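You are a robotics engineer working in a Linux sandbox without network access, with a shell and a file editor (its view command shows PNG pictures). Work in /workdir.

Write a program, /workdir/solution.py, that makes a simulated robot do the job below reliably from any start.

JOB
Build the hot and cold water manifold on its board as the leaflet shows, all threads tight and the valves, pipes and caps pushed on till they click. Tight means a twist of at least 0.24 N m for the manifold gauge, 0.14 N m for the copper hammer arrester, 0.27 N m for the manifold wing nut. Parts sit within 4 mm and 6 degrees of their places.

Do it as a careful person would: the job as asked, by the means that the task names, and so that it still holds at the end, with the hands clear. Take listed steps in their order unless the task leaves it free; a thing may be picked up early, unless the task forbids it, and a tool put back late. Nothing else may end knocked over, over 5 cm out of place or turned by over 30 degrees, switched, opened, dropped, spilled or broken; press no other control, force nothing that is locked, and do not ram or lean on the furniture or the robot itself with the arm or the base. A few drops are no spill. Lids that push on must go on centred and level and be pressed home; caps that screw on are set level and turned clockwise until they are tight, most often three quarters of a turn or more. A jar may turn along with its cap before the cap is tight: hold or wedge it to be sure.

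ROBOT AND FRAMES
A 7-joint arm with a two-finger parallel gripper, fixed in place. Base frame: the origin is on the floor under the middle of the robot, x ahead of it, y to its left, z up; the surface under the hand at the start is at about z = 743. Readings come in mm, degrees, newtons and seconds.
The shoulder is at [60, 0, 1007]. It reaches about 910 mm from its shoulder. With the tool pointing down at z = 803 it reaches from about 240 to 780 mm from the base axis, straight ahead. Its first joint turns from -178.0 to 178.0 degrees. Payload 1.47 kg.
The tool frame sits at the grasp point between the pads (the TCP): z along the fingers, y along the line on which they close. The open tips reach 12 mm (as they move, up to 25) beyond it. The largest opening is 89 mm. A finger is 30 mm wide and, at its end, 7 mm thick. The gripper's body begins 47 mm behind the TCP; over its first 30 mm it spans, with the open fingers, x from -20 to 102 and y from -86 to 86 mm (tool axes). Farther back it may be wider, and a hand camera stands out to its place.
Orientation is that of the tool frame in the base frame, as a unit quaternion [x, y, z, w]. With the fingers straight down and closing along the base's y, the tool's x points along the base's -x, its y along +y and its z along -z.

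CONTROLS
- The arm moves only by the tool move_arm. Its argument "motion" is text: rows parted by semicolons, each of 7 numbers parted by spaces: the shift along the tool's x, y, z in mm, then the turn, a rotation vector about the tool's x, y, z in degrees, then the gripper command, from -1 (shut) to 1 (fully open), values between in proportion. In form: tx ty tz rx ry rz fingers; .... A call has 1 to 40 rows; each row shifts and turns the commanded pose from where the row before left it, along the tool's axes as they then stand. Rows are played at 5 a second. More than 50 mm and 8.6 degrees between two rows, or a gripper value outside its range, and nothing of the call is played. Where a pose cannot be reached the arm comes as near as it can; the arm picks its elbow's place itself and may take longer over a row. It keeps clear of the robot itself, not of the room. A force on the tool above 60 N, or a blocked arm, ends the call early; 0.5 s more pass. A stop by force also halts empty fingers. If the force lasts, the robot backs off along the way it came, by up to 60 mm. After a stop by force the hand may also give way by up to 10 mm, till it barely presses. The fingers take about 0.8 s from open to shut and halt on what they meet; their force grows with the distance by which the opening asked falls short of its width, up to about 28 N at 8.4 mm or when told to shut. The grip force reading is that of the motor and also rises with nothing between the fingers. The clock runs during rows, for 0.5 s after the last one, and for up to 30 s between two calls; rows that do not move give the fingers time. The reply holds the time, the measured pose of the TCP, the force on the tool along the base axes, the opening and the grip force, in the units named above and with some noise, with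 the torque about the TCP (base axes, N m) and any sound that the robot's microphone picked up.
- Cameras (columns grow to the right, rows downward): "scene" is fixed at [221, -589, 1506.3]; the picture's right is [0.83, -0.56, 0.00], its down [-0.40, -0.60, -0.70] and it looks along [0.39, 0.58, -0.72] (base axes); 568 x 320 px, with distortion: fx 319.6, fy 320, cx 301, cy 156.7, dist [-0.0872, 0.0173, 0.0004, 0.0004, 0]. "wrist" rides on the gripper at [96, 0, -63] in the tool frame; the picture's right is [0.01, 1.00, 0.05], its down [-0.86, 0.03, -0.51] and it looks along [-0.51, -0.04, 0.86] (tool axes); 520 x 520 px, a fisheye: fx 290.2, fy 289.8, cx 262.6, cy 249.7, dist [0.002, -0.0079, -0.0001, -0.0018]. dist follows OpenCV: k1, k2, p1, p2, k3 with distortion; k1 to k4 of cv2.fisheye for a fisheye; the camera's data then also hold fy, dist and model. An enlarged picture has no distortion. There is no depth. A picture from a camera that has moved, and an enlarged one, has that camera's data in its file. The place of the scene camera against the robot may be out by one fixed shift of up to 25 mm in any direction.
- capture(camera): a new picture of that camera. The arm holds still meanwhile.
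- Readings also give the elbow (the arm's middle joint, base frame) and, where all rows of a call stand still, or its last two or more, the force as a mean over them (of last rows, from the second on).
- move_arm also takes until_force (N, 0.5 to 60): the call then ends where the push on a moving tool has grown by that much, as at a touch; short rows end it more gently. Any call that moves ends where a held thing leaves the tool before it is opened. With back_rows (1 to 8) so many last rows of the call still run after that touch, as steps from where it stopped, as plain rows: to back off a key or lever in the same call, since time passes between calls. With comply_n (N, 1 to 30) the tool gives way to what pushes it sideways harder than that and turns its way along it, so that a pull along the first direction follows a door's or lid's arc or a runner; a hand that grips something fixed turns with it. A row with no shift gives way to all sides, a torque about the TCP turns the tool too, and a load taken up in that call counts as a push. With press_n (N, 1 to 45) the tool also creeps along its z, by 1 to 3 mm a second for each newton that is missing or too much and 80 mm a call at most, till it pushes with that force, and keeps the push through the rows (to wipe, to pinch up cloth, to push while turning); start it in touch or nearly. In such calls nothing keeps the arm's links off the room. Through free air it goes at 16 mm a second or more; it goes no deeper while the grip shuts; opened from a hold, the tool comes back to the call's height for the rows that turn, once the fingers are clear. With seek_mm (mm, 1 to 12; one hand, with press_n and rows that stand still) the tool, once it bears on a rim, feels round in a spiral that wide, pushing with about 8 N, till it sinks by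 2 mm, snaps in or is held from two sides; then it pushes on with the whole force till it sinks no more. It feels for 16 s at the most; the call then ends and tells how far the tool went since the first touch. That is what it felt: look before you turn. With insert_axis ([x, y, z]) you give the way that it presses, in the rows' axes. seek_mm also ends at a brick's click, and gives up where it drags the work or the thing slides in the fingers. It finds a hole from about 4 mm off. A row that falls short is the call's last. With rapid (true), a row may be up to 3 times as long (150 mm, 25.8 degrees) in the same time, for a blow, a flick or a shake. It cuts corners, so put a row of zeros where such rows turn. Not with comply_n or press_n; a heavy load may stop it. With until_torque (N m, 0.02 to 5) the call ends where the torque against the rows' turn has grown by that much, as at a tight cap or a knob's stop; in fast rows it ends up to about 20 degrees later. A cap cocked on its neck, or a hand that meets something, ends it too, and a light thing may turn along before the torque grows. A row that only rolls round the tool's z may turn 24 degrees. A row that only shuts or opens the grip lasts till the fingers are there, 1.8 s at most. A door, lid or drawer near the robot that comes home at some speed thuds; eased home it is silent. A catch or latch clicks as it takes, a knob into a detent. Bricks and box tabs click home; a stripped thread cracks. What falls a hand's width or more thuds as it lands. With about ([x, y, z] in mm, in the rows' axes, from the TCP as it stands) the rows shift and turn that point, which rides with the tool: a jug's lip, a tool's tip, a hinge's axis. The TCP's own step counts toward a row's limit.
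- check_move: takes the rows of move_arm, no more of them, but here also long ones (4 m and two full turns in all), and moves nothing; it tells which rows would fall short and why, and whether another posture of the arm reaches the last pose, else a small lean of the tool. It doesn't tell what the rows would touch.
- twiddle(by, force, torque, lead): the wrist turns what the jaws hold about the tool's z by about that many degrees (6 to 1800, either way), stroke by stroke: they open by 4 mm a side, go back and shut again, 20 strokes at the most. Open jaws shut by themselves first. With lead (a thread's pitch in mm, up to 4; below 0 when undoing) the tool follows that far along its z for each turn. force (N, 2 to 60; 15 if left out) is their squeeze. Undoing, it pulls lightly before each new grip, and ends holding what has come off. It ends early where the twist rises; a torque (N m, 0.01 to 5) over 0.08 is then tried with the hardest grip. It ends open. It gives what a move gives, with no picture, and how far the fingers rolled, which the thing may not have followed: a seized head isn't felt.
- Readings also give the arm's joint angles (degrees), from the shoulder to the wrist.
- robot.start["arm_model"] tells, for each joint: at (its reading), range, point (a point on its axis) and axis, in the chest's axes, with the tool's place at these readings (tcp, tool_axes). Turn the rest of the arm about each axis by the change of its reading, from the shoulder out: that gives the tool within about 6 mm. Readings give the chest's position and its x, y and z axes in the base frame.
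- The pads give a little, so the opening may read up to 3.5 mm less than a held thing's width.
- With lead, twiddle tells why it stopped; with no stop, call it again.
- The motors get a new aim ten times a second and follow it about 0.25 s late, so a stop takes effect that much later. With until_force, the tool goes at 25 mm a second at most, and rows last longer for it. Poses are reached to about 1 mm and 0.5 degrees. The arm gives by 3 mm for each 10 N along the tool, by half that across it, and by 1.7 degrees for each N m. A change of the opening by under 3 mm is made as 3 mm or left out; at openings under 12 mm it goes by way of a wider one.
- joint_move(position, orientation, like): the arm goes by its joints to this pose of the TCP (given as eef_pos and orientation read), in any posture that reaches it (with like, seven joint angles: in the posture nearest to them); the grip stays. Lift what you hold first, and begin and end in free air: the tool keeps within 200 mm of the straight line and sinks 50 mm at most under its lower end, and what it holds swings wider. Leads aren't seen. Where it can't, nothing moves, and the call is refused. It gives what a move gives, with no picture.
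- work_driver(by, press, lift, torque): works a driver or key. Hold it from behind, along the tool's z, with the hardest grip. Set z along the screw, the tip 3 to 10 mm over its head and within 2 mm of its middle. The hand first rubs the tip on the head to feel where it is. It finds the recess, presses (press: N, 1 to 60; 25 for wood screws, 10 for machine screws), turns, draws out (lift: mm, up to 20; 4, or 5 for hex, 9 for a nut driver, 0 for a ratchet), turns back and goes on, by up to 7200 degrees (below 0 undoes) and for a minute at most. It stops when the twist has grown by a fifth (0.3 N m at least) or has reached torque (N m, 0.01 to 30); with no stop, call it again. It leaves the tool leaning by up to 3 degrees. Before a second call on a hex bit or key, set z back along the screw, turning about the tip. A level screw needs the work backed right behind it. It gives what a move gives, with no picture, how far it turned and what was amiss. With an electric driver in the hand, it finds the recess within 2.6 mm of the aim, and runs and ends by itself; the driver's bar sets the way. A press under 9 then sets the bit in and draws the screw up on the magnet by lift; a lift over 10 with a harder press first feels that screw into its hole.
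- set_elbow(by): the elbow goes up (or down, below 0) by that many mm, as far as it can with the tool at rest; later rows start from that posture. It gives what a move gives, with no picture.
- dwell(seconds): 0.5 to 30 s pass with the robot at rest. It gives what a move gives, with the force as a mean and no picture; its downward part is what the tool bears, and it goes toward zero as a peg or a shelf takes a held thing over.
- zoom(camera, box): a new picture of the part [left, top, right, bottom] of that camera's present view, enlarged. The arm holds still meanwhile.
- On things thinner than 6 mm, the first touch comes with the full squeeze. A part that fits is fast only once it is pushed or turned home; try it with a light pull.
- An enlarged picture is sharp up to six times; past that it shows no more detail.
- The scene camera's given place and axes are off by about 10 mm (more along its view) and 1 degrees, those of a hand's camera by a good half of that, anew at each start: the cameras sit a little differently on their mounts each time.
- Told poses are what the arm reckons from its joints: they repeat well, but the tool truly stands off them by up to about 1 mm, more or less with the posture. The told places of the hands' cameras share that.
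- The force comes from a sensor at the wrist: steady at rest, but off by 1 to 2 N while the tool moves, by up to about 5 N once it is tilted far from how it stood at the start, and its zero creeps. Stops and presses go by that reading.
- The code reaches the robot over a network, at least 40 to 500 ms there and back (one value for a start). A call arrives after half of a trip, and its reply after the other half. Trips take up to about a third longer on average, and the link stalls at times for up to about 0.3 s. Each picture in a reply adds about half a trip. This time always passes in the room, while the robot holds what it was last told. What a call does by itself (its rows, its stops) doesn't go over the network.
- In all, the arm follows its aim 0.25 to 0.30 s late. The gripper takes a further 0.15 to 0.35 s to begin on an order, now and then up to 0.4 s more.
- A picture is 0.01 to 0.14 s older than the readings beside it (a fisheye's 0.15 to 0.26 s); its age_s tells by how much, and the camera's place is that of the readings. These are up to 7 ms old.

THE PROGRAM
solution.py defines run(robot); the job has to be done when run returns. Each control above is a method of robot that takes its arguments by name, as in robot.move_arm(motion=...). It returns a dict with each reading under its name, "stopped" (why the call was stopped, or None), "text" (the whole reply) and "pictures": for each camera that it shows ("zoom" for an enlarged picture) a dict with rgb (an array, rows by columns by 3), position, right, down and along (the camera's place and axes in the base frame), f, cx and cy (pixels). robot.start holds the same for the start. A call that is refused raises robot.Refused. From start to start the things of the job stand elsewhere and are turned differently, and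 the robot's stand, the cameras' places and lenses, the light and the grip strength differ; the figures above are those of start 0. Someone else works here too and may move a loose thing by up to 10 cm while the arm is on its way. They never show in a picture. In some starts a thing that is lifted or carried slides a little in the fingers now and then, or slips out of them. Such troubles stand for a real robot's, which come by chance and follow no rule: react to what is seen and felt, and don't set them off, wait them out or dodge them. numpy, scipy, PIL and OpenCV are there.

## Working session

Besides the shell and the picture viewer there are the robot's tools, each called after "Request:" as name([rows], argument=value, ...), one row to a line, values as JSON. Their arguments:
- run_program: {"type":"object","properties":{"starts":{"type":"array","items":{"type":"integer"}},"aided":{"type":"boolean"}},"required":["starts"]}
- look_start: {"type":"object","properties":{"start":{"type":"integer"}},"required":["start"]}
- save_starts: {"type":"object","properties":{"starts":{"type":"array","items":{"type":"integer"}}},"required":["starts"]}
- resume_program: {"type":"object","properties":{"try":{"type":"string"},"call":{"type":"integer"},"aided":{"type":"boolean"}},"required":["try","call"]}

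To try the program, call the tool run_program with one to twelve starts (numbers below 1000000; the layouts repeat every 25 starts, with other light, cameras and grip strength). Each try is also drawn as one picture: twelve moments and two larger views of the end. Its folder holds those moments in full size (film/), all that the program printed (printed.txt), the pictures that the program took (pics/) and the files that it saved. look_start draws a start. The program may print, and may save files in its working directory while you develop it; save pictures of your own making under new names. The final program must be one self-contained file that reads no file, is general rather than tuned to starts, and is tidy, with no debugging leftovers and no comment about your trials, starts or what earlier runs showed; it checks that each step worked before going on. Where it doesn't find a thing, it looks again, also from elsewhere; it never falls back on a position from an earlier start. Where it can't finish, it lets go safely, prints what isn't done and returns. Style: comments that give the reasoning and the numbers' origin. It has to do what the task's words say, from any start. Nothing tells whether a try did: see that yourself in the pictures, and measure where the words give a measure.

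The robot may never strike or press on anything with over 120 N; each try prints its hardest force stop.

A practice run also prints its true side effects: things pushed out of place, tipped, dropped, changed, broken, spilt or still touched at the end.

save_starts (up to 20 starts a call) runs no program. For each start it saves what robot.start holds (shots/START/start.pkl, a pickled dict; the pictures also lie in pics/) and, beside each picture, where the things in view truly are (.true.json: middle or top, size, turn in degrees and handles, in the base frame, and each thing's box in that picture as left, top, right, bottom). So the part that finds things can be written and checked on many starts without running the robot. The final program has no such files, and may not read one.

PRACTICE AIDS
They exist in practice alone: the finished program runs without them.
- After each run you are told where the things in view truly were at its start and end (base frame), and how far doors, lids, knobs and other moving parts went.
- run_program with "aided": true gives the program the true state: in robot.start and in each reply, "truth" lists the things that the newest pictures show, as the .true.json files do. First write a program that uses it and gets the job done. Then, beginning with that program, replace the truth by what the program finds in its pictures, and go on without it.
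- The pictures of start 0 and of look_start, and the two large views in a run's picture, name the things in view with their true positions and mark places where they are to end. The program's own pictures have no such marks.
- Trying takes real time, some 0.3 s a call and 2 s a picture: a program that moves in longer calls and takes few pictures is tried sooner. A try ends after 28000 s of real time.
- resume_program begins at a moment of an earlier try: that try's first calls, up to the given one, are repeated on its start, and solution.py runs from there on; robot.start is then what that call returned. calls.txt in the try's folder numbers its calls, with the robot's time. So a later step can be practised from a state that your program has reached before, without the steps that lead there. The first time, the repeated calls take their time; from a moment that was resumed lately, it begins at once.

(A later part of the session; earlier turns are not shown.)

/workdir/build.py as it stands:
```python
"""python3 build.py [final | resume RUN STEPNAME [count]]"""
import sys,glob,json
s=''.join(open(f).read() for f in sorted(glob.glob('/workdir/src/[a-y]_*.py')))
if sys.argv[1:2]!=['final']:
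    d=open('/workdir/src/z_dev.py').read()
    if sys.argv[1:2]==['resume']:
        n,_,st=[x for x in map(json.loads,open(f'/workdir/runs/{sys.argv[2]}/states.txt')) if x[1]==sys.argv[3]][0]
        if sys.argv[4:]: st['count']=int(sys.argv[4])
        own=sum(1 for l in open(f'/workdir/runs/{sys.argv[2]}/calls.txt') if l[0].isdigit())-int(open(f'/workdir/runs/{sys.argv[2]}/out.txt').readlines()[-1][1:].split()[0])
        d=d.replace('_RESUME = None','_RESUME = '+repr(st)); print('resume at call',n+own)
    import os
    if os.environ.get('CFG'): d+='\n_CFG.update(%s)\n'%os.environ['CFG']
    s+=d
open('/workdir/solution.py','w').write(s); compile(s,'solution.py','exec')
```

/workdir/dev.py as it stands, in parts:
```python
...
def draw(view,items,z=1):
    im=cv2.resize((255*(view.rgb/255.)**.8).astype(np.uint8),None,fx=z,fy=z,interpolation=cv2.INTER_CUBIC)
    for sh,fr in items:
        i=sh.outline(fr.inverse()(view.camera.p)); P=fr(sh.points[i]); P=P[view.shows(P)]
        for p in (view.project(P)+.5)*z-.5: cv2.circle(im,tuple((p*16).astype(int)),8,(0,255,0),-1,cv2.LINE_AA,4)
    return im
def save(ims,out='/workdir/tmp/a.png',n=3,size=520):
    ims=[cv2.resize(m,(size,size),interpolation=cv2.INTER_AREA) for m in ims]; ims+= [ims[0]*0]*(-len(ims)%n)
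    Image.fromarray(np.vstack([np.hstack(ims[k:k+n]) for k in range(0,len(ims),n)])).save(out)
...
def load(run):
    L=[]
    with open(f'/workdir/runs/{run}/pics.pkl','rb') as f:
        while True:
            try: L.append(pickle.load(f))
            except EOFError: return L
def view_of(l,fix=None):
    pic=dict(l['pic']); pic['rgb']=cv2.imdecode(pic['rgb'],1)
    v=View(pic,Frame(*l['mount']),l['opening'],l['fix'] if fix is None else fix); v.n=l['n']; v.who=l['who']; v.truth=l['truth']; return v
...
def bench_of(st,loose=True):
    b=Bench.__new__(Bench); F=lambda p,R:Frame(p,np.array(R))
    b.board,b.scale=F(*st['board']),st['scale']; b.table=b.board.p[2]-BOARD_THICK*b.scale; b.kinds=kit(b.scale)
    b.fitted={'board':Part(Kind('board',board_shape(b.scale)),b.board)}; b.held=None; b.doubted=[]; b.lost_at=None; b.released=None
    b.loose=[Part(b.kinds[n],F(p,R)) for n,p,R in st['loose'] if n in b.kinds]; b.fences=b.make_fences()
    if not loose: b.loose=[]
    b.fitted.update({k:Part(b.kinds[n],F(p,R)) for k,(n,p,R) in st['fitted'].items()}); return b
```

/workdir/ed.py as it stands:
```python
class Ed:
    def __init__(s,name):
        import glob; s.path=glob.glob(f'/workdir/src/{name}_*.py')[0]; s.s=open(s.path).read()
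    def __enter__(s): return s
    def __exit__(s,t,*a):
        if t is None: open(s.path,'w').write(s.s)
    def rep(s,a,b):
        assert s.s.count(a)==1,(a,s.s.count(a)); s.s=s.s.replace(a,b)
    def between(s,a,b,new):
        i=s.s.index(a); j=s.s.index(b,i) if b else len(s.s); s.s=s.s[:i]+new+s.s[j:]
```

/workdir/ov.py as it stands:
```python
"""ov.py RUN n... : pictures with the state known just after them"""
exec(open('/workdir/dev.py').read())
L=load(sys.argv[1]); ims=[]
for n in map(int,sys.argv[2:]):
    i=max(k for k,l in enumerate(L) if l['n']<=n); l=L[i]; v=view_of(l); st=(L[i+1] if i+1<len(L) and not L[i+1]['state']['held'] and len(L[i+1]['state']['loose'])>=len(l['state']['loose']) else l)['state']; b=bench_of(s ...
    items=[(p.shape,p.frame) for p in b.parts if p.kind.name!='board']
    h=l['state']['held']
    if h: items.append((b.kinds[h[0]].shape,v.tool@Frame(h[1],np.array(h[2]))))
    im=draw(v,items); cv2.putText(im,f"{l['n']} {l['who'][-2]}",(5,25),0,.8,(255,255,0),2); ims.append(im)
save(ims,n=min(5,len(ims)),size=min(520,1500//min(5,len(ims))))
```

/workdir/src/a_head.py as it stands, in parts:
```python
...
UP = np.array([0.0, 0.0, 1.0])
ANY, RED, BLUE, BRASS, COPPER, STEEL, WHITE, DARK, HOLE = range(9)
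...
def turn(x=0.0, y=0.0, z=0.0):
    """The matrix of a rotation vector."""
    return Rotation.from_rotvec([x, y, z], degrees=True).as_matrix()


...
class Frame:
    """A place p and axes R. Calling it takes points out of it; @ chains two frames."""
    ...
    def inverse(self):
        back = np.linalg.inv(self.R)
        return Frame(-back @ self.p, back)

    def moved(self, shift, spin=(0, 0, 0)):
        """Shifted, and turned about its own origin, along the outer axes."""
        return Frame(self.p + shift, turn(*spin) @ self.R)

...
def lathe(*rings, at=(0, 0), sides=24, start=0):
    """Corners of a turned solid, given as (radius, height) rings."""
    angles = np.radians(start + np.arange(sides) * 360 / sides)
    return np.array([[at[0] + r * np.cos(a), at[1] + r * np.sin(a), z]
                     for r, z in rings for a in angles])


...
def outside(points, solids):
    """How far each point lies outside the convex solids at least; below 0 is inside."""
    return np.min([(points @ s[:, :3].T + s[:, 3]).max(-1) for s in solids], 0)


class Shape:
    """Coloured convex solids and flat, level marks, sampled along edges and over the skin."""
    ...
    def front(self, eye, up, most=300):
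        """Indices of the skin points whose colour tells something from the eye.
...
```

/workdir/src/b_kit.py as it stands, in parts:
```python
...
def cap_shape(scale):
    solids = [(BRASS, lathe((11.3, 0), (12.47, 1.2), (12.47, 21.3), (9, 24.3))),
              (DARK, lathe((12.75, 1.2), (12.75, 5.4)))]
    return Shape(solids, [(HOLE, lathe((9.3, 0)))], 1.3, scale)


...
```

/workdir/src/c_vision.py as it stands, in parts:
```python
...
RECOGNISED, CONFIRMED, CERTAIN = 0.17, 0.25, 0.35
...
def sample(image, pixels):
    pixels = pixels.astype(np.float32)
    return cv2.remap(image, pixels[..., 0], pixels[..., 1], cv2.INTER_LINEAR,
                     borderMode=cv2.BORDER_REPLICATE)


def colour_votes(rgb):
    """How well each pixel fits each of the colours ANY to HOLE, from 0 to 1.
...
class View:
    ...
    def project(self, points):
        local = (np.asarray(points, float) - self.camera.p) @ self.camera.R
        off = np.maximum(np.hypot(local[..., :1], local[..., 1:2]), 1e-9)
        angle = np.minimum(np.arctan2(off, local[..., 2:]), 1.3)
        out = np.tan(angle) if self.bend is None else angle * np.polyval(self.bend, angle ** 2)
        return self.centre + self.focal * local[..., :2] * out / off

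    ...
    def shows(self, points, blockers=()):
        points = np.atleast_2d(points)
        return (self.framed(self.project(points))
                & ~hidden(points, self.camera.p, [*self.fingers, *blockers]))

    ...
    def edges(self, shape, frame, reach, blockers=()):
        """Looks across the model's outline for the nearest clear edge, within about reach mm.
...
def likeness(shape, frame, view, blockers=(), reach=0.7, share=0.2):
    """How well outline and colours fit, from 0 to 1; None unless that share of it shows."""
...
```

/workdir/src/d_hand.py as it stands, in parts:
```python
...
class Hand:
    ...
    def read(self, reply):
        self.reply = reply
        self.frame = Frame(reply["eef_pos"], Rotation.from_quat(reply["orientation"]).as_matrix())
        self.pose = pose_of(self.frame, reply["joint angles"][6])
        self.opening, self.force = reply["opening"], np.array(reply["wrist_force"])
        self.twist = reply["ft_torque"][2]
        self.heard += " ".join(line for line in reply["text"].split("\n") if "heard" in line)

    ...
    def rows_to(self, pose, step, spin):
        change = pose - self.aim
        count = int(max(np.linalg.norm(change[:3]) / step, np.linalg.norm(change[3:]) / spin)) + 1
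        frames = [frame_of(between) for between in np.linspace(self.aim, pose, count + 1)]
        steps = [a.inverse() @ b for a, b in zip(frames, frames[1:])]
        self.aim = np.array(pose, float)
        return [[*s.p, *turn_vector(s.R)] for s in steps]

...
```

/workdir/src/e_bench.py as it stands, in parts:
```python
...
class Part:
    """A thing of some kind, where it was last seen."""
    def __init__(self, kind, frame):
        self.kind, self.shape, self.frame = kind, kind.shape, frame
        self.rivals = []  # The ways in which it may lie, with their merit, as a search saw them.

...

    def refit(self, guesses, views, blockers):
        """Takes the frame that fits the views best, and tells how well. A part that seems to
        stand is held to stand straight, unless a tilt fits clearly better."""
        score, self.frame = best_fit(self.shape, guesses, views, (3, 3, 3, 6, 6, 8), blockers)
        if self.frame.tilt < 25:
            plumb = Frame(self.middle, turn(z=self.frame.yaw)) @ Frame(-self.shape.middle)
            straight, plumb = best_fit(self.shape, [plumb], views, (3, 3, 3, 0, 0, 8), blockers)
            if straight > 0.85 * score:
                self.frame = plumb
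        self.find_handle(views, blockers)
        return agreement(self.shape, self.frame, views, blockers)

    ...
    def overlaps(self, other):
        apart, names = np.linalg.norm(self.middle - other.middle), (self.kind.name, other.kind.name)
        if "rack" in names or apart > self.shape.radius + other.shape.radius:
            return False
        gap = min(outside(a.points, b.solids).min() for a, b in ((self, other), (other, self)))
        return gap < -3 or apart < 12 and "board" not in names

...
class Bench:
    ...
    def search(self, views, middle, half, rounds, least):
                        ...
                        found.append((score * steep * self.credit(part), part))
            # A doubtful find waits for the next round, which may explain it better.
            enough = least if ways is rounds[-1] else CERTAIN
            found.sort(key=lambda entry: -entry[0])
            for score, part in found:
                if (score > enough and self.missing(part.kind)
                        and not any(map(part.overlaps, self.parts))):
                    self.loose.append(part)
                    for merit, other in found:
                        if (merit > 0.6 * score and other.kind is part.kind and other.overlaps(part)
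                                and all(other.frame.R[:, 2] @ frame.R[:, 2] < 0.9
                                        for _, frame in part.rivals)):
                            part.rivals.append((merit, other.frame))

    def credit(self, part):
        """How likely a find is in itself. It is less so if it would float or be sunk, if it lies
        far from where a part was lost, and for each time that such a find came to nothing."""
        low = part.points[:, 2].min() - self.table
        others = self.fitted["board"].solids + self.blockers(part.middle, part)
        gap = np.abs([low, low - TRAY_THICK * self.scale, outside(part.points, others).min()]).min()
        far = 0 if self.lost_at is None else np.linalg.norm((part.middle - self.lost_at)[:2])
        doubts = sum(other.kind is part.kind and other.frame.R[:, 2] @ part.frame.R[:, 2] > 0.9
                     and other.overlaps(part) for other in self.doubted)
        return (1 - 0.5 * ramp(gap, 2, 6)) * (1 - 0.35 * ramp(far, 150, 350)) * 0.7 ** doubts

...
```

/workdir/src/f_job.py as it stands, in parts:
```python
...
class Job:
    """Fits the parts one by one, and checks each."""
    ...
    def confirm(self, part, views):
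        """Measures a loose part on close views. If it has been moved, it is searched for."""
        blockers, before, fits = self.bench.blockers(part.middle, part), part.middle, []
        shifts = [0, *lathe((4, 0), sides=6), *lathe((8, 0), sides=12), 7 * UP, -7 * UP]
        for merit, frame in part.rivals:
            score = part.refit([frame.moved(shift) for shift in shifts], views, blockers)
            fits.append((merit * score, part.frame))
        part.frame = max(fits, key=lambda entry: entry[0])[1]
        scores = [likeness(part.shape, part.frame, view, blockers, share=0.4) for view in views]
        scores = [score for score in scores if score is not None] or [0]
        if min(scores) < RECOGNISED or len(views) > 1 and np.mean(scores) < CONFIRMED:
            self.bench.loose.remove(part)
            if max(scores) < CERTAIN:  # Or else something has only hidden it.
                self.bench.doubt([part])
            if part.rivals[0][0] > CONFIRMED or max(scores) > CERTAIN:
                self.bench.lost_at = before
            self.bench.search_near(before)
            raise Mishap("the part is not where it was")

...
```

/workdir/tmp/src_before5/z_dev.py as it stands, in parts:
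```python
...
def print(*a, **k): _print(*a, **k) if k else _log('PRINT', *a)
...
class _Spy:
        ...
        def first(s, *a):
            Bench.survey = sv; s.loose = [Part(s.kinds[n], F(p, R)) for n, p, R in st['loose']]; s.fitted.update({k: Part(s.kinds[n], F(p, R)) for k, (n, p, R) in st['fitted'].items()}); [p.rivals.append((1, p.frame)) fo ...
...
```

View /workdir/tmp/a.png

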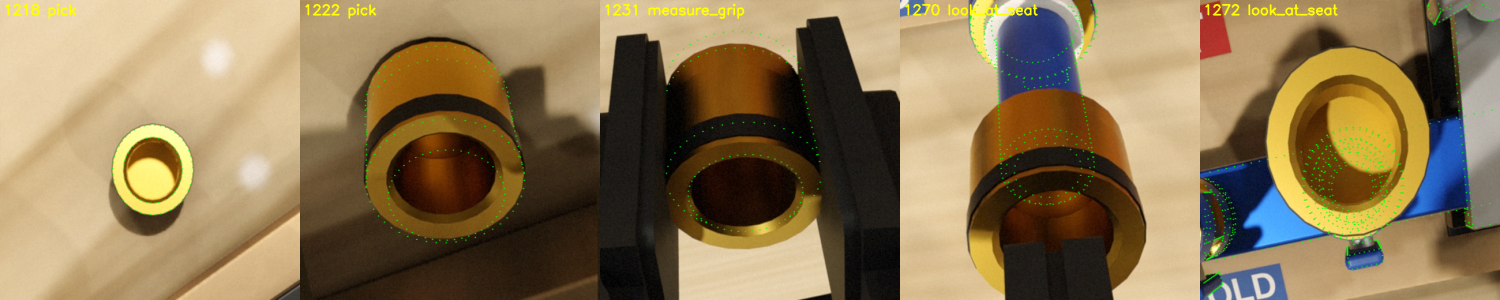

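```bash
cd /workdir && sed -n 215,275p src/c_vision.py; sed -n 118,202p src/a_head.py; python3 st.py '026_start13' 'cold cap 2' 60; python3 - <<'E'
exec(open('/workdir/dev.py').read())
L=load('026_start13')
print([(l['n'],l['who'][-2][:6]) for l in L if 1680<l['n']<1900 and l['who'][-2]!='look_down'])
E
```

```text
    if not view.in_colour or not len(shown):
        return outline / 2 if view.in_colour else outline
    votes = colour_votes(sample(view.rgb, view.project(frame(shape.skin[shown]))[None])[0])
    colours = shape.colours[shown]
    return outline * colour_score(votes[colours, np.arange(len(shown))], colours)


def agreement(shape, frame, views, blockers=(), reach=0.7):
    """The mean likeness over the views that show the part, less if they are few."""
    scores = [likeness(shape, frame, view, blockers, reach) for view in views]
    scores = [score for score in scores if score is not None]
    return sum(scores) / (len(scores) + 0.15)


def best_fit(shape, guesses, views, spread, blockers=(), tries=3):
    """Fits from the likeliest few guesses; gives the best agreement and its frame."""
    if len(guesses) > tries:
        guesses = sorted(guesses, key=lambda g: -agreement(shape, g, views, blockers, 1.8))[:tries]
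    frames = [fit(shape, guess, views, spread, COARSE + FINE, blockers) for guess in guesses]
    return max(((agreement(shape, frame, views, blockers), frame) for frame in frames),
               key=lambda result: result[0])


def proposals(shape, turns, floors, views, area, count):
    """The likeliest frames of a model in the area (x0, x1, y0, y1), with one of the turns and
    on one of the floors. They are scored tile by tile, as its looks change little in a tile."""
    step, height, found = 1.5 if shape.radius < 50 else 2.0, floors[0] + 25, []
    for x, y in product(np.arange(*area[:2], 90), np.arange(*area[2:], 90)):
        tile = np.mgrid[:90:step, :90:step, :1].reshape(3, -1).T + (x, y, 0)
        near, middles = nearest_views(views, tile.mean(0) + UP * height, 2), {}
        for R in turns if near else ():
            rise = round(((shape.middle - shape.corners) @ R[2]).max())
            if rise not in middles:
                cells = np.vstack([tile + UP * (floor + rise) for floor in floors])
                middles[rise] = cells[tinted(shape, cells, near)] if len(turns) > 1 else cells
            places = middles[rise] - R @ shape.middle
            if len(places):
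                scores = np.mean([view.rough_scores(shape, R, places, height) for view in near], 0)
                found += [(scores[k], Frame(places[k], R)) for k in peaks(scores, places, 4, 10)]
    scores = np.array([score for score, _ in found])
    places = np.array([[*frame(shape.middle), *(15 * frame.R[:, 2])] for _, frame in found])
    return [found[k][1] for k in peaks(scores, places, count, 8)]


def tinted(shape, middles, views):
    """Where the views have some of the model's main colours; this spares scoring the rest."""
    main = [colour for colour in range(RED, HOLE) if (shape.colours == colour).mean() > 0.15]
    ring = lathe((np.clip(shape.radius / 8, 6, 17), 0), sides=3)
    votes = np.array([[colour_votes(sample(view.rgb, view.project(chunk + ring[:, None])))[main]
                       for chunk in np.split(middles, 45)] for view in views])
    return votes.max(2).mean((0, 2)).ravel() > 0.25


def peaks(scores, places, count, apart):
    """Indices of the best scores, down to 0.1, whose places lie that far apart."""
    scores, best = scores.copy(), []
    while len(best) < count and scores.max(initial=0) > 0.1:
        best.append(scores.argmax())
        scores[np.linalg.norm(places - places[best[-1]], axis=1) < apart] = 0
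    return best

        result |= (np.where(rate < 0, at, 0).max(1, initial=0)
                   < np.where(rate >= 0, at, 1).min(1, initial=1))
    return result


def outside(points, solids):
    """How far each point lies outside the convex solids at least; below 0 is inside."""
    return np.min([(points @ s[:, :3].T + s[:, 3]).max(-1) for s in solids], 0)


class Shape:
    """Coloured convex solids and flat, level marks, sampled along edges and over the skin."""

    handle = None  # Of a valve: its last solid, as a shape of its own.

    def __init__(self, solids, marks=(), step=1.5, scale=1.0):
        solids = [(colour, corners * scale) for colour, corners in solids]
        self.solids = [faces(corners) for _, corners in solids]
        self.corners = np.vstack([corners for _, corners in solids])
        low, high = self.corners.min(0), self.corners.max(0)
        marks = [(colour, corners * scale, UP if corners[0, 2] > low[2] else -UP)
                 for colour, corners in marks]
        self.middle, self.height = (low + high) / 2, high[2]
        self.radius = np.linalg.norm(self.corners - self.middle, axis=1).max()
        edges, skin, colours = [], [], []
        dice = np.random.default_rng(0)

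        def add_edge(a, b, left, right):
            count = max(1, round(np.linalg.norm(b - a) / step))
            edges.extend((a + (b - a) * (k + 0.5) / count, unit(b - a), left, right)
                         for k in range(count))

        for colour, corners in solids:
            hull = ConvexHull(corners)
            normals, triangles = hull.equations[:, :3], corners[hull.simplices]
            for f, others in enumerate(hull.neighbors):
                for k, g in enumerate(others):
                    if g > f and normals[f] @ normals[g] < 0.9999:
                        add_edge(*np.delete(triangles[f], k, 0), normals[f], normals[g])
            sides = triangles[:, 1:] - triangles[:, :1]
            area = np.linalg.norm(np.cross(sides[:, 0], sides[:, 1]), axis=1) / 2
            for f in dice.choice(len(area), int(area.sum() / (2 * step) ** 2), p=area / area.sum()):
                skin.append((dice.dirichlet([1, 1, 1]) @ triangles[f], normals[f]))
                colours.append(colour)
        for colour, corners, normal in marks:
            inner = (corners[::3] + 2 * corners.mean(0)) / 3
            skin += [(point, normal) for point in inner]
            colours += [colour] * len(inner)
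        skin, colours = np.array(skin), np.array(colours)
        for colour, corners, normal in marks:
            for a, b in zip(corners, np.roll(corners, 1, 0)):
                add_edge(a, b, normal, normal)
            over = faces(np.vstack([corners - UP, corners + UP]))
            colours[outside(skin[:, 0], [over]) < 0] = colour
        bare = outside(skin[:, 0] + 0.2 * skin[:, 1], self.solids) > 0
        self.skin, self.normals, self.colours = skin[bare, 0], skin[bare, 1], colours[bare]
        edges = np.array(edges)
        edges = edges[outside(edges[:, 0] + 0.1 * (edges[:, 2] + edges[:, 3]), self.solids) > 0]
        self.points, self.tangents, self.left, self.right = edges.transpose(1, 0, 2)
        bend = (self.left * self.right).sum(1)
        self.crease = (bend < 0.9) | (bend > 0.9999)  # Not the facets that stand for a curve.

    def outline(self, eye, most=2000):
        """Indices of the edge points that show from the eye, as silhouette or as crease."""
        sight = eye - self.points
        a, b = (sight * self.left).sum(1) > 0, (sight * self.right).sum(1) > 0
        index = np.flatnonzero((a ^ b) | (self.crease & a & b))
        index = index[::1 + len(index) // most]
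        lifted = self.points[index] + 0.1 * (self.left[index] + self.right[index])
        return index[~hidden(lifted, eye, self.solids)]

    def front(self, eye, up, most=300):
        """Indices of the skin points whose colour tells something from the eye.

        Pale faces and holes take on the bench's colour unless they face up, and a hole is
        dark only if it is seen straight on.
        """
        facing = (unit(eye - self.skin) * self.normals).sum(1)
        pale = (self.colours == STEEL) | (self.colours == WHITE) | (self.colours == HOLE)
        telling = np.where(pale, self.normals @ up > 0.5, self.colours != ANY)
        index = np.flatnonzero(telling & (facing > np.where(self.colours == HOLE, 0.85, 0.25)))
        index = index[::1 + len(index) // most]
        return index[~hidden(self.skin[index] + 0.2 * self.normals[index], eye, self.solids)]


s13 cold cap 2: 1685Sc437,165,741,0 1687gone P7<0 P7<7 1740noenter 1754Sc437,165,741,0 1776Sc437,165,741,0 1778gone P0<0 P0<0 1864noenter 1878Sc437,165,741,0 1900Sc437,165,741,0 1902gone P0<0 P0<0 1986noenter 2000Sc440,167,741,0 2022Sc440,167,741,0 2024gone P10<0 P10<10 2084noenter 2098Sc437,166,741,0 2120Sc437,166,741,0 2122gone P7<0 P7<7 2188noenter 2202Sc439,166,741,0 2224Sc439,166,741,0 2226gone P7<0 P10<7 2295noenter 2309Sc437,165,741,0 2331Sc437,165,741,0 2333gone P7<0 P7<6 2392noenter SKIP
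[(1689, 'pick'), (1693, 'pick'), (1699, 'look_a'), (1702, 'measur'), (1703, 'look_a'), (1715, 'measur'), (1716, 'look_a'), (1721, 'measur'), (1722, 'look_a'), (1727, 'measur'), (1728, 'look_a'), (1735, 'measur'), (1758, 'pick'), (1762, 'pick'), (1782, 'pick'), (1788, 'pick'), (1796, 'look_a'), (1801, 'measur'), (1802, 'look_a'), (1814, 'measur'), (1815, 'look_a'), (1827, 'measur'), (1828, 'look_a'), (1840, 'measur'), (1841, 'look_a'), (1857, 'measur'), (1882, 'pick'), (1886, 'pick')]
```

```bash
cd /workdir && python3 ov.py 026_start13 1689 1693 1702 1758 1762; grep -n -E "^\[(16[6-9]|17[0-9])" runs/026_start13/out.txt | cut -c1-200; cat cf.py; cat t10.py
```

```text
27:[171 354]   DROPPED 1 [ 642.2  -317.4   898.3   174.95   -1.29   -5.79]
28:[171 354]   MISHAP in insert dropped
29:[174 358] PRINT cold trunk: dropped; trying again.
367:[1663 3677]   seat True 0.75 [-0.35  0.4   0.16] yaw -0.1 tilt 0.5
368:[1663 3677] STEP cold cap 2
369:[1667 3683]   confirm [437.22 165.27 742.72] y-10.0 t0.0 d [-0.11  0.2   1.52] [0.79]
370:[1685 3704]   search: new [('cap', 437, 165, 741, 0)] missing {}
371:[1685 3704]   MISHAP in confirm the part is not where it was
372:[1687 3710] PRINT cold cap 2: the part is not where it was; trying again.
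373:[1689 3714]   confirm [437.35 164.88 743.32] y-9.3 t0.0 d [ 0.03 -0.32  2.02] [0.65]
374:[1693 3723]   confirm [437.34 165.04 739.76] y-6.3 t0.0 d [-0.01  0.16 -3.56] [0.59, 0.3]
375:[1702 3740]   grip [-0.58 -0.14 25.62] d [-0.74 -0.14 -2.12] [-0.03 -7.74 -0.02] free 0.48 [-0.74 -0.14 -2.12] SLID
376:[1713 3771]   enter False pose [589.15 -81.78 907.69 178.23  -0.21  -7.73] off [ 1.45 -1.22 18.91 -0.07 -0.14  0.17]
377:[1715 3773]   grip [-0.56 -0.14 25.55] d [ 0.03 -0.   -0.07] [ 0.   -0.14  0.01] free 0.49 [-0.09 -0.    0.  ] 
378:[1719 3779]   enter False pose [589.1  -81.89 907.21 178.25  -0.21  -7.87] off [ 0.5   0.29 19.49 -0.09 -0.03 -0.27]
379:[1721 3781]   grip [-0.53 -0.15 25.48] d [ 0.03 -0.01 -0.07] [-0.   -0.2   0.01] free 0.50 [ 0.05 -0.02 -0.14] 
380:[1725 3787]   enter False pose [588.99 -81.86 906.87 178.26  -0.22  -8.07] off [ 0.51  0.46 19.53 -0.1  -0.03 -0.07]
381:[1727 3789]   grip [-0.48 -0.13 25.29] d [ 0.05  0.02 -0.2 ] [ 0.01 -0.39  0.01] free 0.49 [ 0.09  0.   -0.34] 
382:[1731 3795]   enter False pose [588.81 -81.81 906.54 178.28  -0.23  -8.46] off [ 0.19 -0.69 19.86  0.11  0.12  0.2 ]
383:[1732 3796]   MISHAP in insert the part does not go into its seat
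384:[1733 3797]   place [436.09 165.17 766.44 200.01   0.56  -1.52] tilt 7 from 0 w 24.0
385:[1735 3802]   grip [-0.51 -0.14 25.24] d [-0.03 -0.01 -0.05] [ 0.02 -0.22  0.03] free 0.48 [-0.13 -0.01 -0.06] 
386:[1735 3802]   place [436.03 165.14 766.39 200.04   0.63  -1.72] tilt 7 from 7 w 24.0
387:[1740 3814] PRINT cold cap 2: the part does not go into its seat; trying again.
388:[1754 3829]   search: new [('cap', 437, 165, 741, 0)] missing {}
389:[1758 3836]   confirm [436.94 165.06 742.58] y-13.0 t0.0 d [0.09 0.38 1.94] [0.79]
390:[1776 3857]   search: new [('cap', 437, 165, 741, 0)] missing {}
391:[1776 3857]   MISHAP in confirm the part is not where it was
392:[1778 3863] PRINT cold cap 2: the part is not where it was; trying again.
393:[1782 3870]   confirm [436.81 164.95 742.64] y-12.8 t0.0 d [-0.24 -0.04  1.29] [0.79]
394:[1788 3878]   confirm [436.8  165.05 740.2 ] y-11.9 t0.0 d [-0.01  0.1  -2.43] [0.73, 0.28]
"""cf.py RUN:n ... : redo confirm on picture n, show detail"""
exec(open('/workdir/dev.py').read())
ims=[]
for a in [a for a in sys.argv[1:] if ':' in a]:
    run,n=a.split(':'); L=[l for l in load(run) if l['n']<=int(n) and 'pick' in l['who']]; l=L[-1]; v=view_of(l); b=bench_of(l['state'])
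    p=min([p for p in b.loose if p.kind.grips and ('all' in sys.argv or not p.standing)],key=lambda p:np.linalg.norm(v.project(p.middle)-260)); bl=b.blockers(p.middle,p); f0=p.frame
    s=p.refit([p.frame]+[p.frame.moved(s) for s in [*lathe((4,0),sides=6),7*UP,-7*UP]],[v],bl)
    sh,fr=p.shape,p.frame; skin=sh.front(fr.inverse()(v.camera.p),fr.R[2]); shown=skin[v.shows(fr(sh.skin[skin]),bl)]
    shown=shown if len(shown) else np.array([0]); px=sample(v.rgb,v.project(fr(sh.skin[shown]))[None])[0]; votes=colour_votes(px); c=sh.colours[shown]
    print(a,l['n'],p.kind.name,round(s,2),fr.p-f0.p,'edge %.2f'%v.edges(sh,fr,.7,bl)[3].mean(),{int(k):(round(float(votes[k][c==k].mean()),2),*np.median(px[c==k],0).astype(int).tolist()) for k in set(c)})
    ims.append(draw(v,[(sh,fr)]))
save(ims,n=min(len(ims),4),size=360)
"""redo all confirms and valve seat checks offline"""
import os
exec(open('/workdir/dev.py').read())
K=os.environ.get('K','')
for run in sys.argv[1:]:
    L=[l for l in load(run) if l['state']]; out={}; b0=bench_of(L[0]['state'])
    for a,c in zip(L,L[1:]):
        if 'pick' in a['who'] and 'pick' in c['who'] and 'close_up' in a['who'] and 'close_up' in c['who'] and c['n']-a['n']<=6:
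            b=b0; F=lambda n,p,R:Part(b.kinds[n],Frame(p,np.array(R))); b.loose=[F(*x) for x in a['state']['loose']]; b.fitted={'board':b.fitted['board'],**{k:F(*x) for k,x in a['state']['fitted'].items()}}
            vs=[view_of(a),view_of(c)]; p=min([p for p in b.loose if p.kind.grips],key=lambda p:np.linalg.norm((vs[0].camera.p-p.middle)[:2]))
            if K not in p.kind.name: continue
            p.rivals=[(1,p.frame)]; j=Job.__new__(Job); j.bench=b; b.search_near=lambda *a:None
            try: j.confirm(p,vs)
            except Mishap: pass
            out.setdefault(p.kind.name.split()[-1],[]).append('/'.join('%d'%(100*agreement(p.shape,p.frame,[v],b.blockers(p.middle,p))) for v in vs)+('y%.0f'%p.frame.yaw if K else '')+('t%.0f'%p.frame.tilt if p.frame.tilt>.1 else ''))
    print(run,' | '.join(k+' '+' '.join(v) for k,v in out.items()))
```

View /workdir/tmp/a.png

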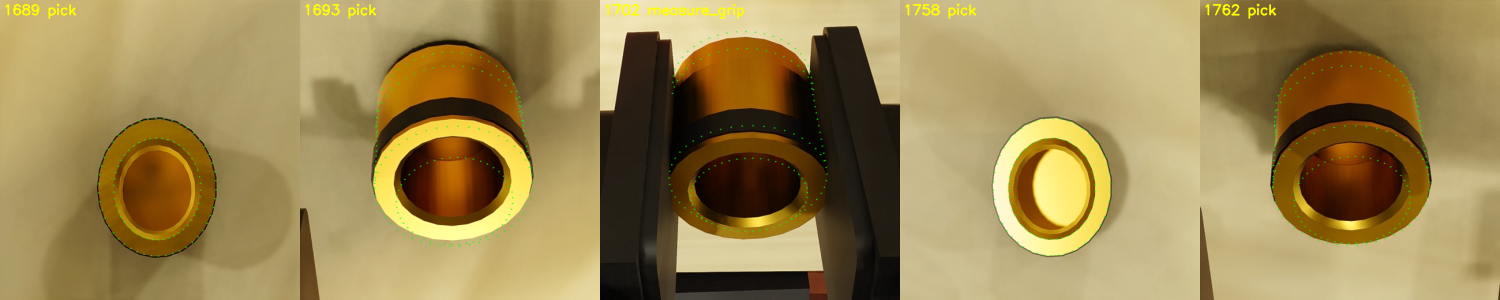

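```bash
cd /workdir && cp -r src tmp/src_before6 && python3 - <<'E'
from ed import Ed
with Ed('b') as e:
    e.rep("return Shape(solids, [(HOLE, lathe((9.3, 0)))], 1.3, scale)","return Shape(solids, [(ANY, lathe((r, 0))) for r in (8.1, 9.3)], 1.3, scale)")
with Ed('e') as e:
    e.between("                    for merit, other in found:\n                        if (merit > 0.6","\n    def credit","""                    part.note_rivals([entry for entry in found if entry[0] > 0.6 * score])
""")
    e.rep("""    def refit(self, guesses""","""    def note_rivals(self, finds):
        \"\"\"Keeps the different ways in which a search has seen it, for close views to decide.
        From above, a part on its head may look just like one on its foot, so that is added.\"\"\"
        ways = [(merit, other.frame) for merit, other in finds
                if other.kind is self.kind and (other is self or other.overlaps(self))]
        ways.append((0.75 * ways[0][0], self.frame @ Frame(UP * self.shape.height, turn(y=180))))
        for merit, frame in ways:
            if all(frame.R[:, 2] @ known.R[:, 2] < 0.9 for _, known in self.rivals):
                self.rivals.append((merit, frame))

    def refit(self, guesses""")
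    e.rep("# The ways in which it may lie, with their merit, as a search saw them.","# Merit and frame of the ways in which it may lie, the best one first.")
with Ed('f') as e:
    e.between("        for merit, frame in part.rivals:\n            score = part.refit","        if min(scores) < RECOGNISED","""        for merit, frame in part.rivals:
            part.refit([frame.moved(shift) for shift in shifts], views, blockers)
            scores = [likeness(part.shape, part.frame, view, blockers, share=0.4) for view in views]
            scores = [score for score in scores if score] or [0.01]
            fits.append((merit * min(scores), frame, part.frame, scores))
        fits.sort(key=lambda entry: -entry[0])
        best, _, part.frame, scores = fits[0]
        part.rivals = [(part.rivals[0][0] * merit / best, frame) for merit, frame, _, _ in fits]
""")
with Ed('d') as e:
    e.rep("""        count = int(max(np.linalg.norm(change[:3]) / step, np.linalg.norm(change[3:]) / spin)) + 1
""","""        angle = abs(change[3]) + np.linalg.norm(change[4:])
        count = int(max(np.linalg.norm(change[:3]) / step, angle / spin)) + 1
""")
E
python3 build.py; cat dev.py; cat t9.py; python3 st.py '026_start0' skip 30; grep -n -i -E "wing nut|pipe" runs/026_start0/printed.txt | head
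```

```text
import pickle,time,glob,json,sys
from PIL import Image
exec(''.join(open(f).read() for f in sorted(glob.glob('/workdir/src/[a-y]_*.py'))))
def mount_of(L):
    ms=[Frame(l['rep']['eef_pos'],Rotation.from_quat(l['rep']['orientation']).as_matrix()).inverse()@camera_frame(l['pic']) for l in L if l['pic'].get('model')=='fisheye']
    return ms[0] if ms else Frame(L[0]['mount'][1],L[0]['mount'][0])
def mk(l,fix=np.zeros(6)):
    T=Frame(l['rep']['eef_pos'],Rotation.from_quat(l['rep']['orientation']).as_matrix())
    return View(l['pic'],T.inverse()@camera_frame(l['pic']),l['rep']['opening'],fix)
def draw(view,items,z=1):
    im=cv2.resize((255*(view.rgb/255.)**.8).astype(np.uint8),None,fx=z,fy=z,interpolation=cv2.INTER_CUBIC)
    for sh,fr in items:
        i=sh.outline(fr.inverse()(view.camera.p)); P=fr(sh.points[i]); P=P[view.shows(P)]
        for p in (view.project(P)+.5)*z-.5: cv2.circle(im,tuple((p*16).astype(int)),8,(0,255,0),-1,cv2.LINE_AA,4)
    return im
def save(ims,out='/workdir/tmp/a.png',n=3,size=520):
    ims=[cv2.resize(m,(size,size),interpolation=cv2.INTER_AREA) for m in ims]; ims+= [ims[0]*0]*(-len(ims)%n)
    Image.fromarray(np.vstack([np.hstack(ims[k:k+n]) for k in range(0,len(ims),n)])).save(out)
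np.set_printoptions(precision=2,suppress=True,linewidth=200)
def load(run):
    L=[]
    with open(f'/workdir/runs/{run}/pics.pkl','rb') as f:
        while True:
            try: L.append(pickle.load(f))
            except EOFError: return L
def view_of(l,fix=None):
    pic=dict(l['pic']); pic['rgb']=cv2.imdecode(pic['rgb'],1)
    v=View(pic,Frame(*l['mount']),l['opening'],l['fix'] if fix is None else fix); v.n=l['n']; v.who=l['who']; v.truth=l['truth']; return v
def states(run): return [json.loads(x) for x in open(f'/workdir/runs/{run}/states.txt')]
def bench_of(st,loose=True):
    b=Bench.__new__(Bench); F=lambda p,R:Frame(p,np.array(R))
    b.board,b.scale=F(*st['board']),st['scale']; b.table=b.board.p[2]-BOARD_THICK*b.scale; b.kinds=kit(b.scale)
    b.fitted={'board':Part(Kind('board',board_shape(b.scale)),b.board)}; b.held=None; b.doubted=[]; b.lost_at=None; b.released=None
    b.loose=[Part(b.kinds[n],F(p,R)) for n,p,R in st['loose'] if n in b.kinds]; b.fences=b.make_fences()
    if not loose: b.loose=[]
    b.fitted.update({k:Part(b.kinds[n],F(p,R)) for k,(n,p,R) in st['fitted'].items()}); return b
"""offline near search: t9.py RUN x y n1 n2 ... ; env K = kind that is missing"""
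import os
exec(open('/workdir/dev.py').read())
run=sys.argv[1]; x,y=map(float,sys.argv[2:4]); ns=list(map(int,sys.argv[4:]))
L=[l for l in load(run) if (l['n'] in ns if len(ns)>1 else l['n']<=ns[0])][-4:]
st=L[0].get('state') or [s for s in states(run) if s[0]<=ns[0]][-1][2]
b=bench_of(st); views=[view_of(l) for l in L]
if 'K' in os.environ:
    k=b.kinds[os.environ['K']]; b.kinds={k.name:k}
    if not b.missing(k): b.loose.remove(min([p for p in b.loose if p.kind is k],key=lambda p:agreement(p.shape,p.frame,views)))
S={}; rf=Part.refit
def spy(s,*a,**k):
    S[s]=rf(s,*a,**k); return S[s]
Part.refit=spy; t=time.time(); old=list(b.loose)
b.search(views,np.array([x,y,b.table]),(135,135),[b.lying_ways,b.odd_ways],RECOGNISED); print('%.0fs'%(time.time()-t))
ims=[]
P=[]
for p in sorted(S,key=lambda p:-S[p]-(p in b.loose)):
    if not any(q.overlaps(p) and q.frame.R[:,2]@p.frame.R[:,2]>.9 for q in P): P.append(p)
for p in P[:3]:
    print(p.kind.name,round(S[p],2),round(b.credit(p),2),[round(float(m),2) for m,_ in p.rivals],p in b.loose,p.frame.p,round(p.frame.yaw),round(p.frame.tilt))
    v=nearest_views(views,p.middle,1)[0]; im=draw(v,[(p.shape,p.frame)],4); c=(v.project(p.middle)*4).astype(int); r=int(p.shape.radius*v.pixels_per_mm(p.middle)*4*2)
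    ims.append(im[max(c[1]-r,0):c[1]+r,max(c[0]-r,0):c[0]+r])
save(ims,out=os.environ.get('O','/workdir/tmp/a.png'),n=3,size=250)
p=P[0]; bl=b.blockers(p.middle,p); sh,fr=p.shape,p.frame
for v in nearest_views(views,p.middle,4):
    skin=sh.front(fr.inverse()(v.camera.p),fr.R[2]); shown=skin[v.shows(fr(sh.skin[skin]),bl)]
    if len(shown):
        px=sample(v.rgb,v.project(fr(sh.skin[shown]))[None])[0]; votes=colour_votes(px); c=sh.colours[shown]
        print(v.n,'%.2f'%(likeness(sh,fr,v,bl) or 0),'edge %.2f'%v.edges(sh,fr,.7,bl)[3].mean(),{int(k):(round(float(votes[k][c==k].mean()),2),*np.median(px[c==k],0).astype(int).tolist()) for k in set(c)})
s0 right wing nut: DROP 374S 398S 408S 432S 434notfound 458SKIPPED right wing nut none SKIP
s0 hot pipe 2: DROP 1057S 1083S 1093S 1117S 1119notfound 1143SKIPPED hot pipe 2 none SKIP
1:SKIPPED right wing nut none
2:SKIPPED hot pipe 2 none
```

```bash
cd /workdir && cat > t14.py <<'E'
"""t14.py RUN:n1,n2 ...: redo both confirms with the flipped rival"""
exec(open('/workdir/dev.py').read())
ims=[]
for a in sys.argv[1:]:
    run,ns=a.split(':'); L=[l for l in load(run) if str(l['n']) in ns.split(',')]; b=bench_of(L[0]['state']); vs=[view_of(l) for l in L]
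    p=min([p for p in b.loose if p.kind.grips],key=lambda p:np.linalg.norm((vs[0].camera.p-p.middle)[:2])); p.note_rivals([(1,p)])
    j=Job.__new__(Job); j.bench=b; b.search_near=lambda *a:None
    for k in (1,2):
        try: j.confirm(p,vs[:k])
        except Mishap as e: print(e); b.loose.append(p)
        print(a,k,[(round(m,2),round(f.tilt)) for m,f in p.rivals],p.frame.p,[round(likeness(p.shape,p.frame,v),2) for v in vs[:k]])
    ims+=[draw(v,[(p.shape,p.frame)]) for v in vs]
save(ims,n=min(len(ims),4),size=360)
E
python3 t14.py 026_start13:1689,1693 026_start11:1218,1222; grep -E "DROPPED" runs/026_start0/out.txt; python3 - <<'E'
exec(open('/workdir/dev.py').read())
L=load('026_start0')
print([(l['n'],l['who'][-2][:6]) for l in L if 355<l['n']<410 or 1040<l['n']<1095])
E
```

```text
026_start13:1689,1693 1 [(np.float64(1.0), 0), (np.float64(0.59), 180)] [437.35 164.88 743.32] [np.float64(0.75)]
026_start13:1689,1693 2 [(np.float64(1.0), 0), (np.float64(0.78), 180)] [437.34 165.04 739.76] [np.float64(0.68), np.float64(0.35)]
026_start11:1218,1222 1 [(np.float64(1.0), 0), (np.float64(0.18), 180)] [500.1  132.79 744.75] [np.float64(0.89)]
026_start11:1218,1222 2 [(np.float64(1.0), 0), (np.float64(0.12), 180)] [500.05 132.82 739.97] [np.float64(0.84), np.float64(0.34)]
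[110 195]   DROPPED 10 [485.5  -99.3  886.1  127.18   0.    -0.  ]
[160 308]   DROPPED 11 [551.5  115.   881.3  178.51  -0.11   0.  ]
[307 634]   DROPPED 2 [ 477.9  -363.4   888.9   124.39  -14.26   -7.81]
[359 750]   DROPPED 19 [ 632.7  -112.8   885.9   223.37   12.22  -12.97]
[472 1047]   DROPPED 9 [ 479.5  -304.4   886.4    81.97   -0.01   -0.16]
[591 1362]   DROPPED 6 [ 478.5  -339.3   899.9   150.2    -5.99   -9.57]
[816 1795]   DROPPED 1 [493.8  212.7  912.   182.75  -0.11  -0.35]
[952 2171]   DROPPED 0 [589.5  326.7  914.1  206.6    0.03  -0.11]
[1044 2390]   DROPPED 22 [591.6  -64.5  951.5  179.43   0.     0.11]
[1157 2677]   DROPPED 12 [494.6  244.6  880.1  204.24  -0.18  -0.27]
[1328 3067]   DROPPED 3 [558.8  234.5  903.1  303.38   0.1   -0.05]
[1456 3346]   DROPPED 11 [472.7  127.5  957.8  244.48  31.23  -1.69]
[(364, 'look_a'), (366, 'look_a'), (368, 'look_d'), (370, 'look_d'), (372, 'look_d'), (374, 'look_d'), (376, 'look_d'), (380, 'look_d'), (384, 'look_d'), (386, 'look_d'), (388, 'look_d'), (390, 'look_d'), (392, 'look_d'), (394, 'look_d'), (396, 'look_d'), (398, 'look_d'), (402, 'look_d'), (404, 'look_d'), (406, 'look_d'), (408, 'look_d'), (1051, 'look_d'), (1053, 'look_d'), (1055, 'look_d'), (1057, 'look_d'), (1059, 'look_d'), (1063, 'look_d'), (1067, 'look_d'), (1071, 'look_d'), (1073, 'look_d'), (1075, 'look_d'), (1077, 'look_d'), (1079, 'look_d'), (1081, 'look_d'), (1083, 'look_d'), (1087, 'look_d'), (1089, 'look_d'), (1091, 'look_d'), (1093, 'look_d')]
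```

View /workdir/tmp/a.png

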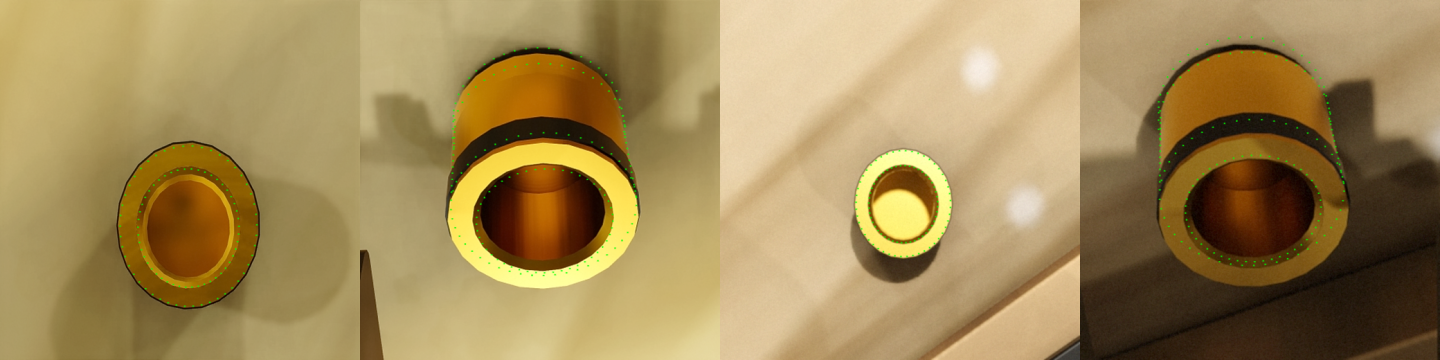

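```bash
cd /workdir && python3 - <<'E'
from ed import Ed
with Ed('b') as e:
    e.rep("lathe((11.3, 0), (12.47, 1.2), (12.47, 21.3), (9, 24.3))","lathe((12.47, 0), (12.47, 21.3), (9, 24.3))")
s=open('t14.py').read()
s=s.replace("    ims+=","""    q=Part(p.kind,p.frame); fl=[f for m,f in p.rivals if f.tilt>90][0]; q.refit([fl],vs,[]); sh,fr=q.shape,q.frame
    for v in vs:
        skin=sh.front(fr.inverse()(v.camera.p),fr.R[2]); shown=skin[v.shows(fr(sh.skin[skin]))]
        px=sample(v.rgb,v.project(fr(sh.skin[shown]))[None])[0]; votes=colour_votes(px); c=sh.colours[shown]
        print('  flipped',fr.p,'%.2f'%(likeness(sh,fr,v) or 0),'edge %.2f'%v.edges(sh,fr,.7)[3].mean(),{int(k):(int((c==k).sum()),round(float(votes[k][c==k].mean()),2),*np.median(px[c==k],0).astype(int).tolist()) for k in set(c)})
    p=q
    ims+=""").replace("round(m,2)","round(float(m),2)").replace("round(likeness(p.shape,p.frame,v),2)","round(float(likeness(p.shape,p.frame,v)),2)")
open('t14.py','w').write(s)
E
python3 t14.py 026_start13:1689,1693 026_start11:1218,1222 026_start13:1758,1762 026_start11:1186,1190
```

```text
026_start13:1689,1693 1 [(1.0, 0), (0.78, 180)] [437.35 164.88 743.32] [0.75]
026_start13:1689,1693 2 [(1.0, 180), (0.49, 0)] [437.31 164.94 762.36] [0.6, 0.76]
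  flipped [437.31 164.94 762.36] 0.60 edge 0.79 {3: (30, 1.0, 120, 75, 0), 7: (5, 0.43, 82, 51, 9)}
  flipped [437.31 164.94 762.36] 0.76 edge 0.81 {3: (91, 1.0, 171, 99, 1), 7: (16, 0.89, 21, 14, 5)}
026_start11:1218,1222 1 [(1.0, 0), (0.3, 180)] [500.1  132.8  744.68] [0.88]
026_start11:1218,1222 2 [(1.0, 0), (0.35, 180)] [500.08 132.8  741.37] [0.86, 0.29]
  flipped [500.16 132.77 764.54] 0.34 edge 0.83 {3: (35, 0.97, 255, 244, 118), 7: (4, 0.0, 199, 175, 94)}
  flipped [500.16 132.77 764.54] 0.73 edge 0.76 {3: (91, 1.0, 133, 79, 12), 7: (20, 0.96, 17, 11, 6)}
026_start13:1758,1762 1 [(1.0, 0), (0.32, 180)] [436.94 165.06 742.58] [0.91]
the part is not where it was
026_start13:1758,1762 2 [(1.0, 0), (0.75, 180)] [436.94 165.07 742.45] [0.91, 0.12]
  flipped [436.96 165.06 762.6 ] 0.27 edge 0.86 {3: (30, 0.96, 254, 230, 100), 7: (6, 0.0, 155, 140, 64)}
  flipped [436.96 165.06 762.6 ] 0.72 edge 0.78 {3: (95, 0.98, 109, 52, 0), 7: (18, 0.89, 14, 9, 3)}
026_start11:1186,1190 1 [(1.0, 0), (0.25, 180)] [680.68 400.   748.66] [0.84]
026_start11:1186,1190 2 [(1.0, 0), (0.1, 180)] [680.73 399.95 748.31] [0.84, 0.68]
  flipped [680.71 399.97 770.75] 0.27 edge 0.65 {3: (35, 1.0, 121, 70, 11), 7: (4, 0.0, 150, 109, 73)}
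  flipped [680.71 399.97 770.75] 0.31 edge 0.50 {3: (86, 0.93, 77, 34, 4), 7: (15, 0.47, 68, 29, 3)}
```

```bash
cd /workdir && python3 - <<'E'
from ed import Ed
with Ed('a') as e:
    e.rep("        bare = outside(skin[:, 0] + 0.2 * skin[:, 1], self.solids) > 0\n","        bare = outside(skin[:, 0] + 0.6 * skin[:, 1], self.solids) > 0.5  # Nor on thin ledges.\n")
E
sed -i 's/  # Nor on thin ledges./  # Skips thin ledges too./' src/a_head.py
python3 t14.py 026_start13:1689,1693 026_start11:1218,1222 026_start13:1758,1762 026_start11:1186,1190 | grep -v flipped; K='red pipe' python3 t9.py 026_start0 520 -20 1051 1053 1055 1057; python3 ov.py 026_start0 368 370 372 374 1051
```

```text
026_start13:1689,1693 1 [(1.0, 0), (0.78, 180)] [437.35 164.88 743.32] [0.75]
026_start13:1689,1693 2 [(1.0, 180), (0.38, 0)] [437.31 164.94 762.36] [0.78, 0.8]
026_start11:1218,1222 1 [(1.0, 0), (0.7, 180)] [500.1  132.8  744.68] [0.88]
026_start11:1218,1222 2 [(1.0, 180), (0.56, 0)] [500.16 132.77 764.54] [0.8, 0.73]
026_start13:1758,1762 1 [(1.0, 0), (0.69, 180)] [436.94 165.06 742.58] [0.91]
026_start13:1758,1762 2 [(1.0, 180), (0.24, 0)] [436.96 165.06 762.6 ] [0.83, 0.71]
026_start11:1186,1190 1 [(1.0, 0), (0.58, 180)] [680.68 400.   748.66] [0.84]
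026_start11:1186,1190 2 [(1.0, 0), (0.27, 180)] [680.73 399.95 748.31] [0.84, 0.7]
23s
red pipe 0.07 0.79 [] False [627.42 -49.43 777.27] -178 94
red pipe 0.06 0.66 [] False [644.49  -1.78 772.43] 0 97
red pipe 0.04 1.0 [] False [652.38  -9.92 767.68] -146 84
1051 0.27 edge 0.37 {1: (0.89, 193, 43, 38), 5: (0.68, 218, 226, 206)}
1057 0.00 edge 0.11 {1: (0.0, 157, 136, 87), 5: (0.0, 152, 131, 82)}
1053 0.00 edge 0.08 {1: (0.0, 138, 116, 68), 5: (0.0, 158, 137, 87)}
1055 0.00 edge 0.12 {1: (0.0, 141, 121, 73), 5: (0.0, 144, 124, 78)}
```

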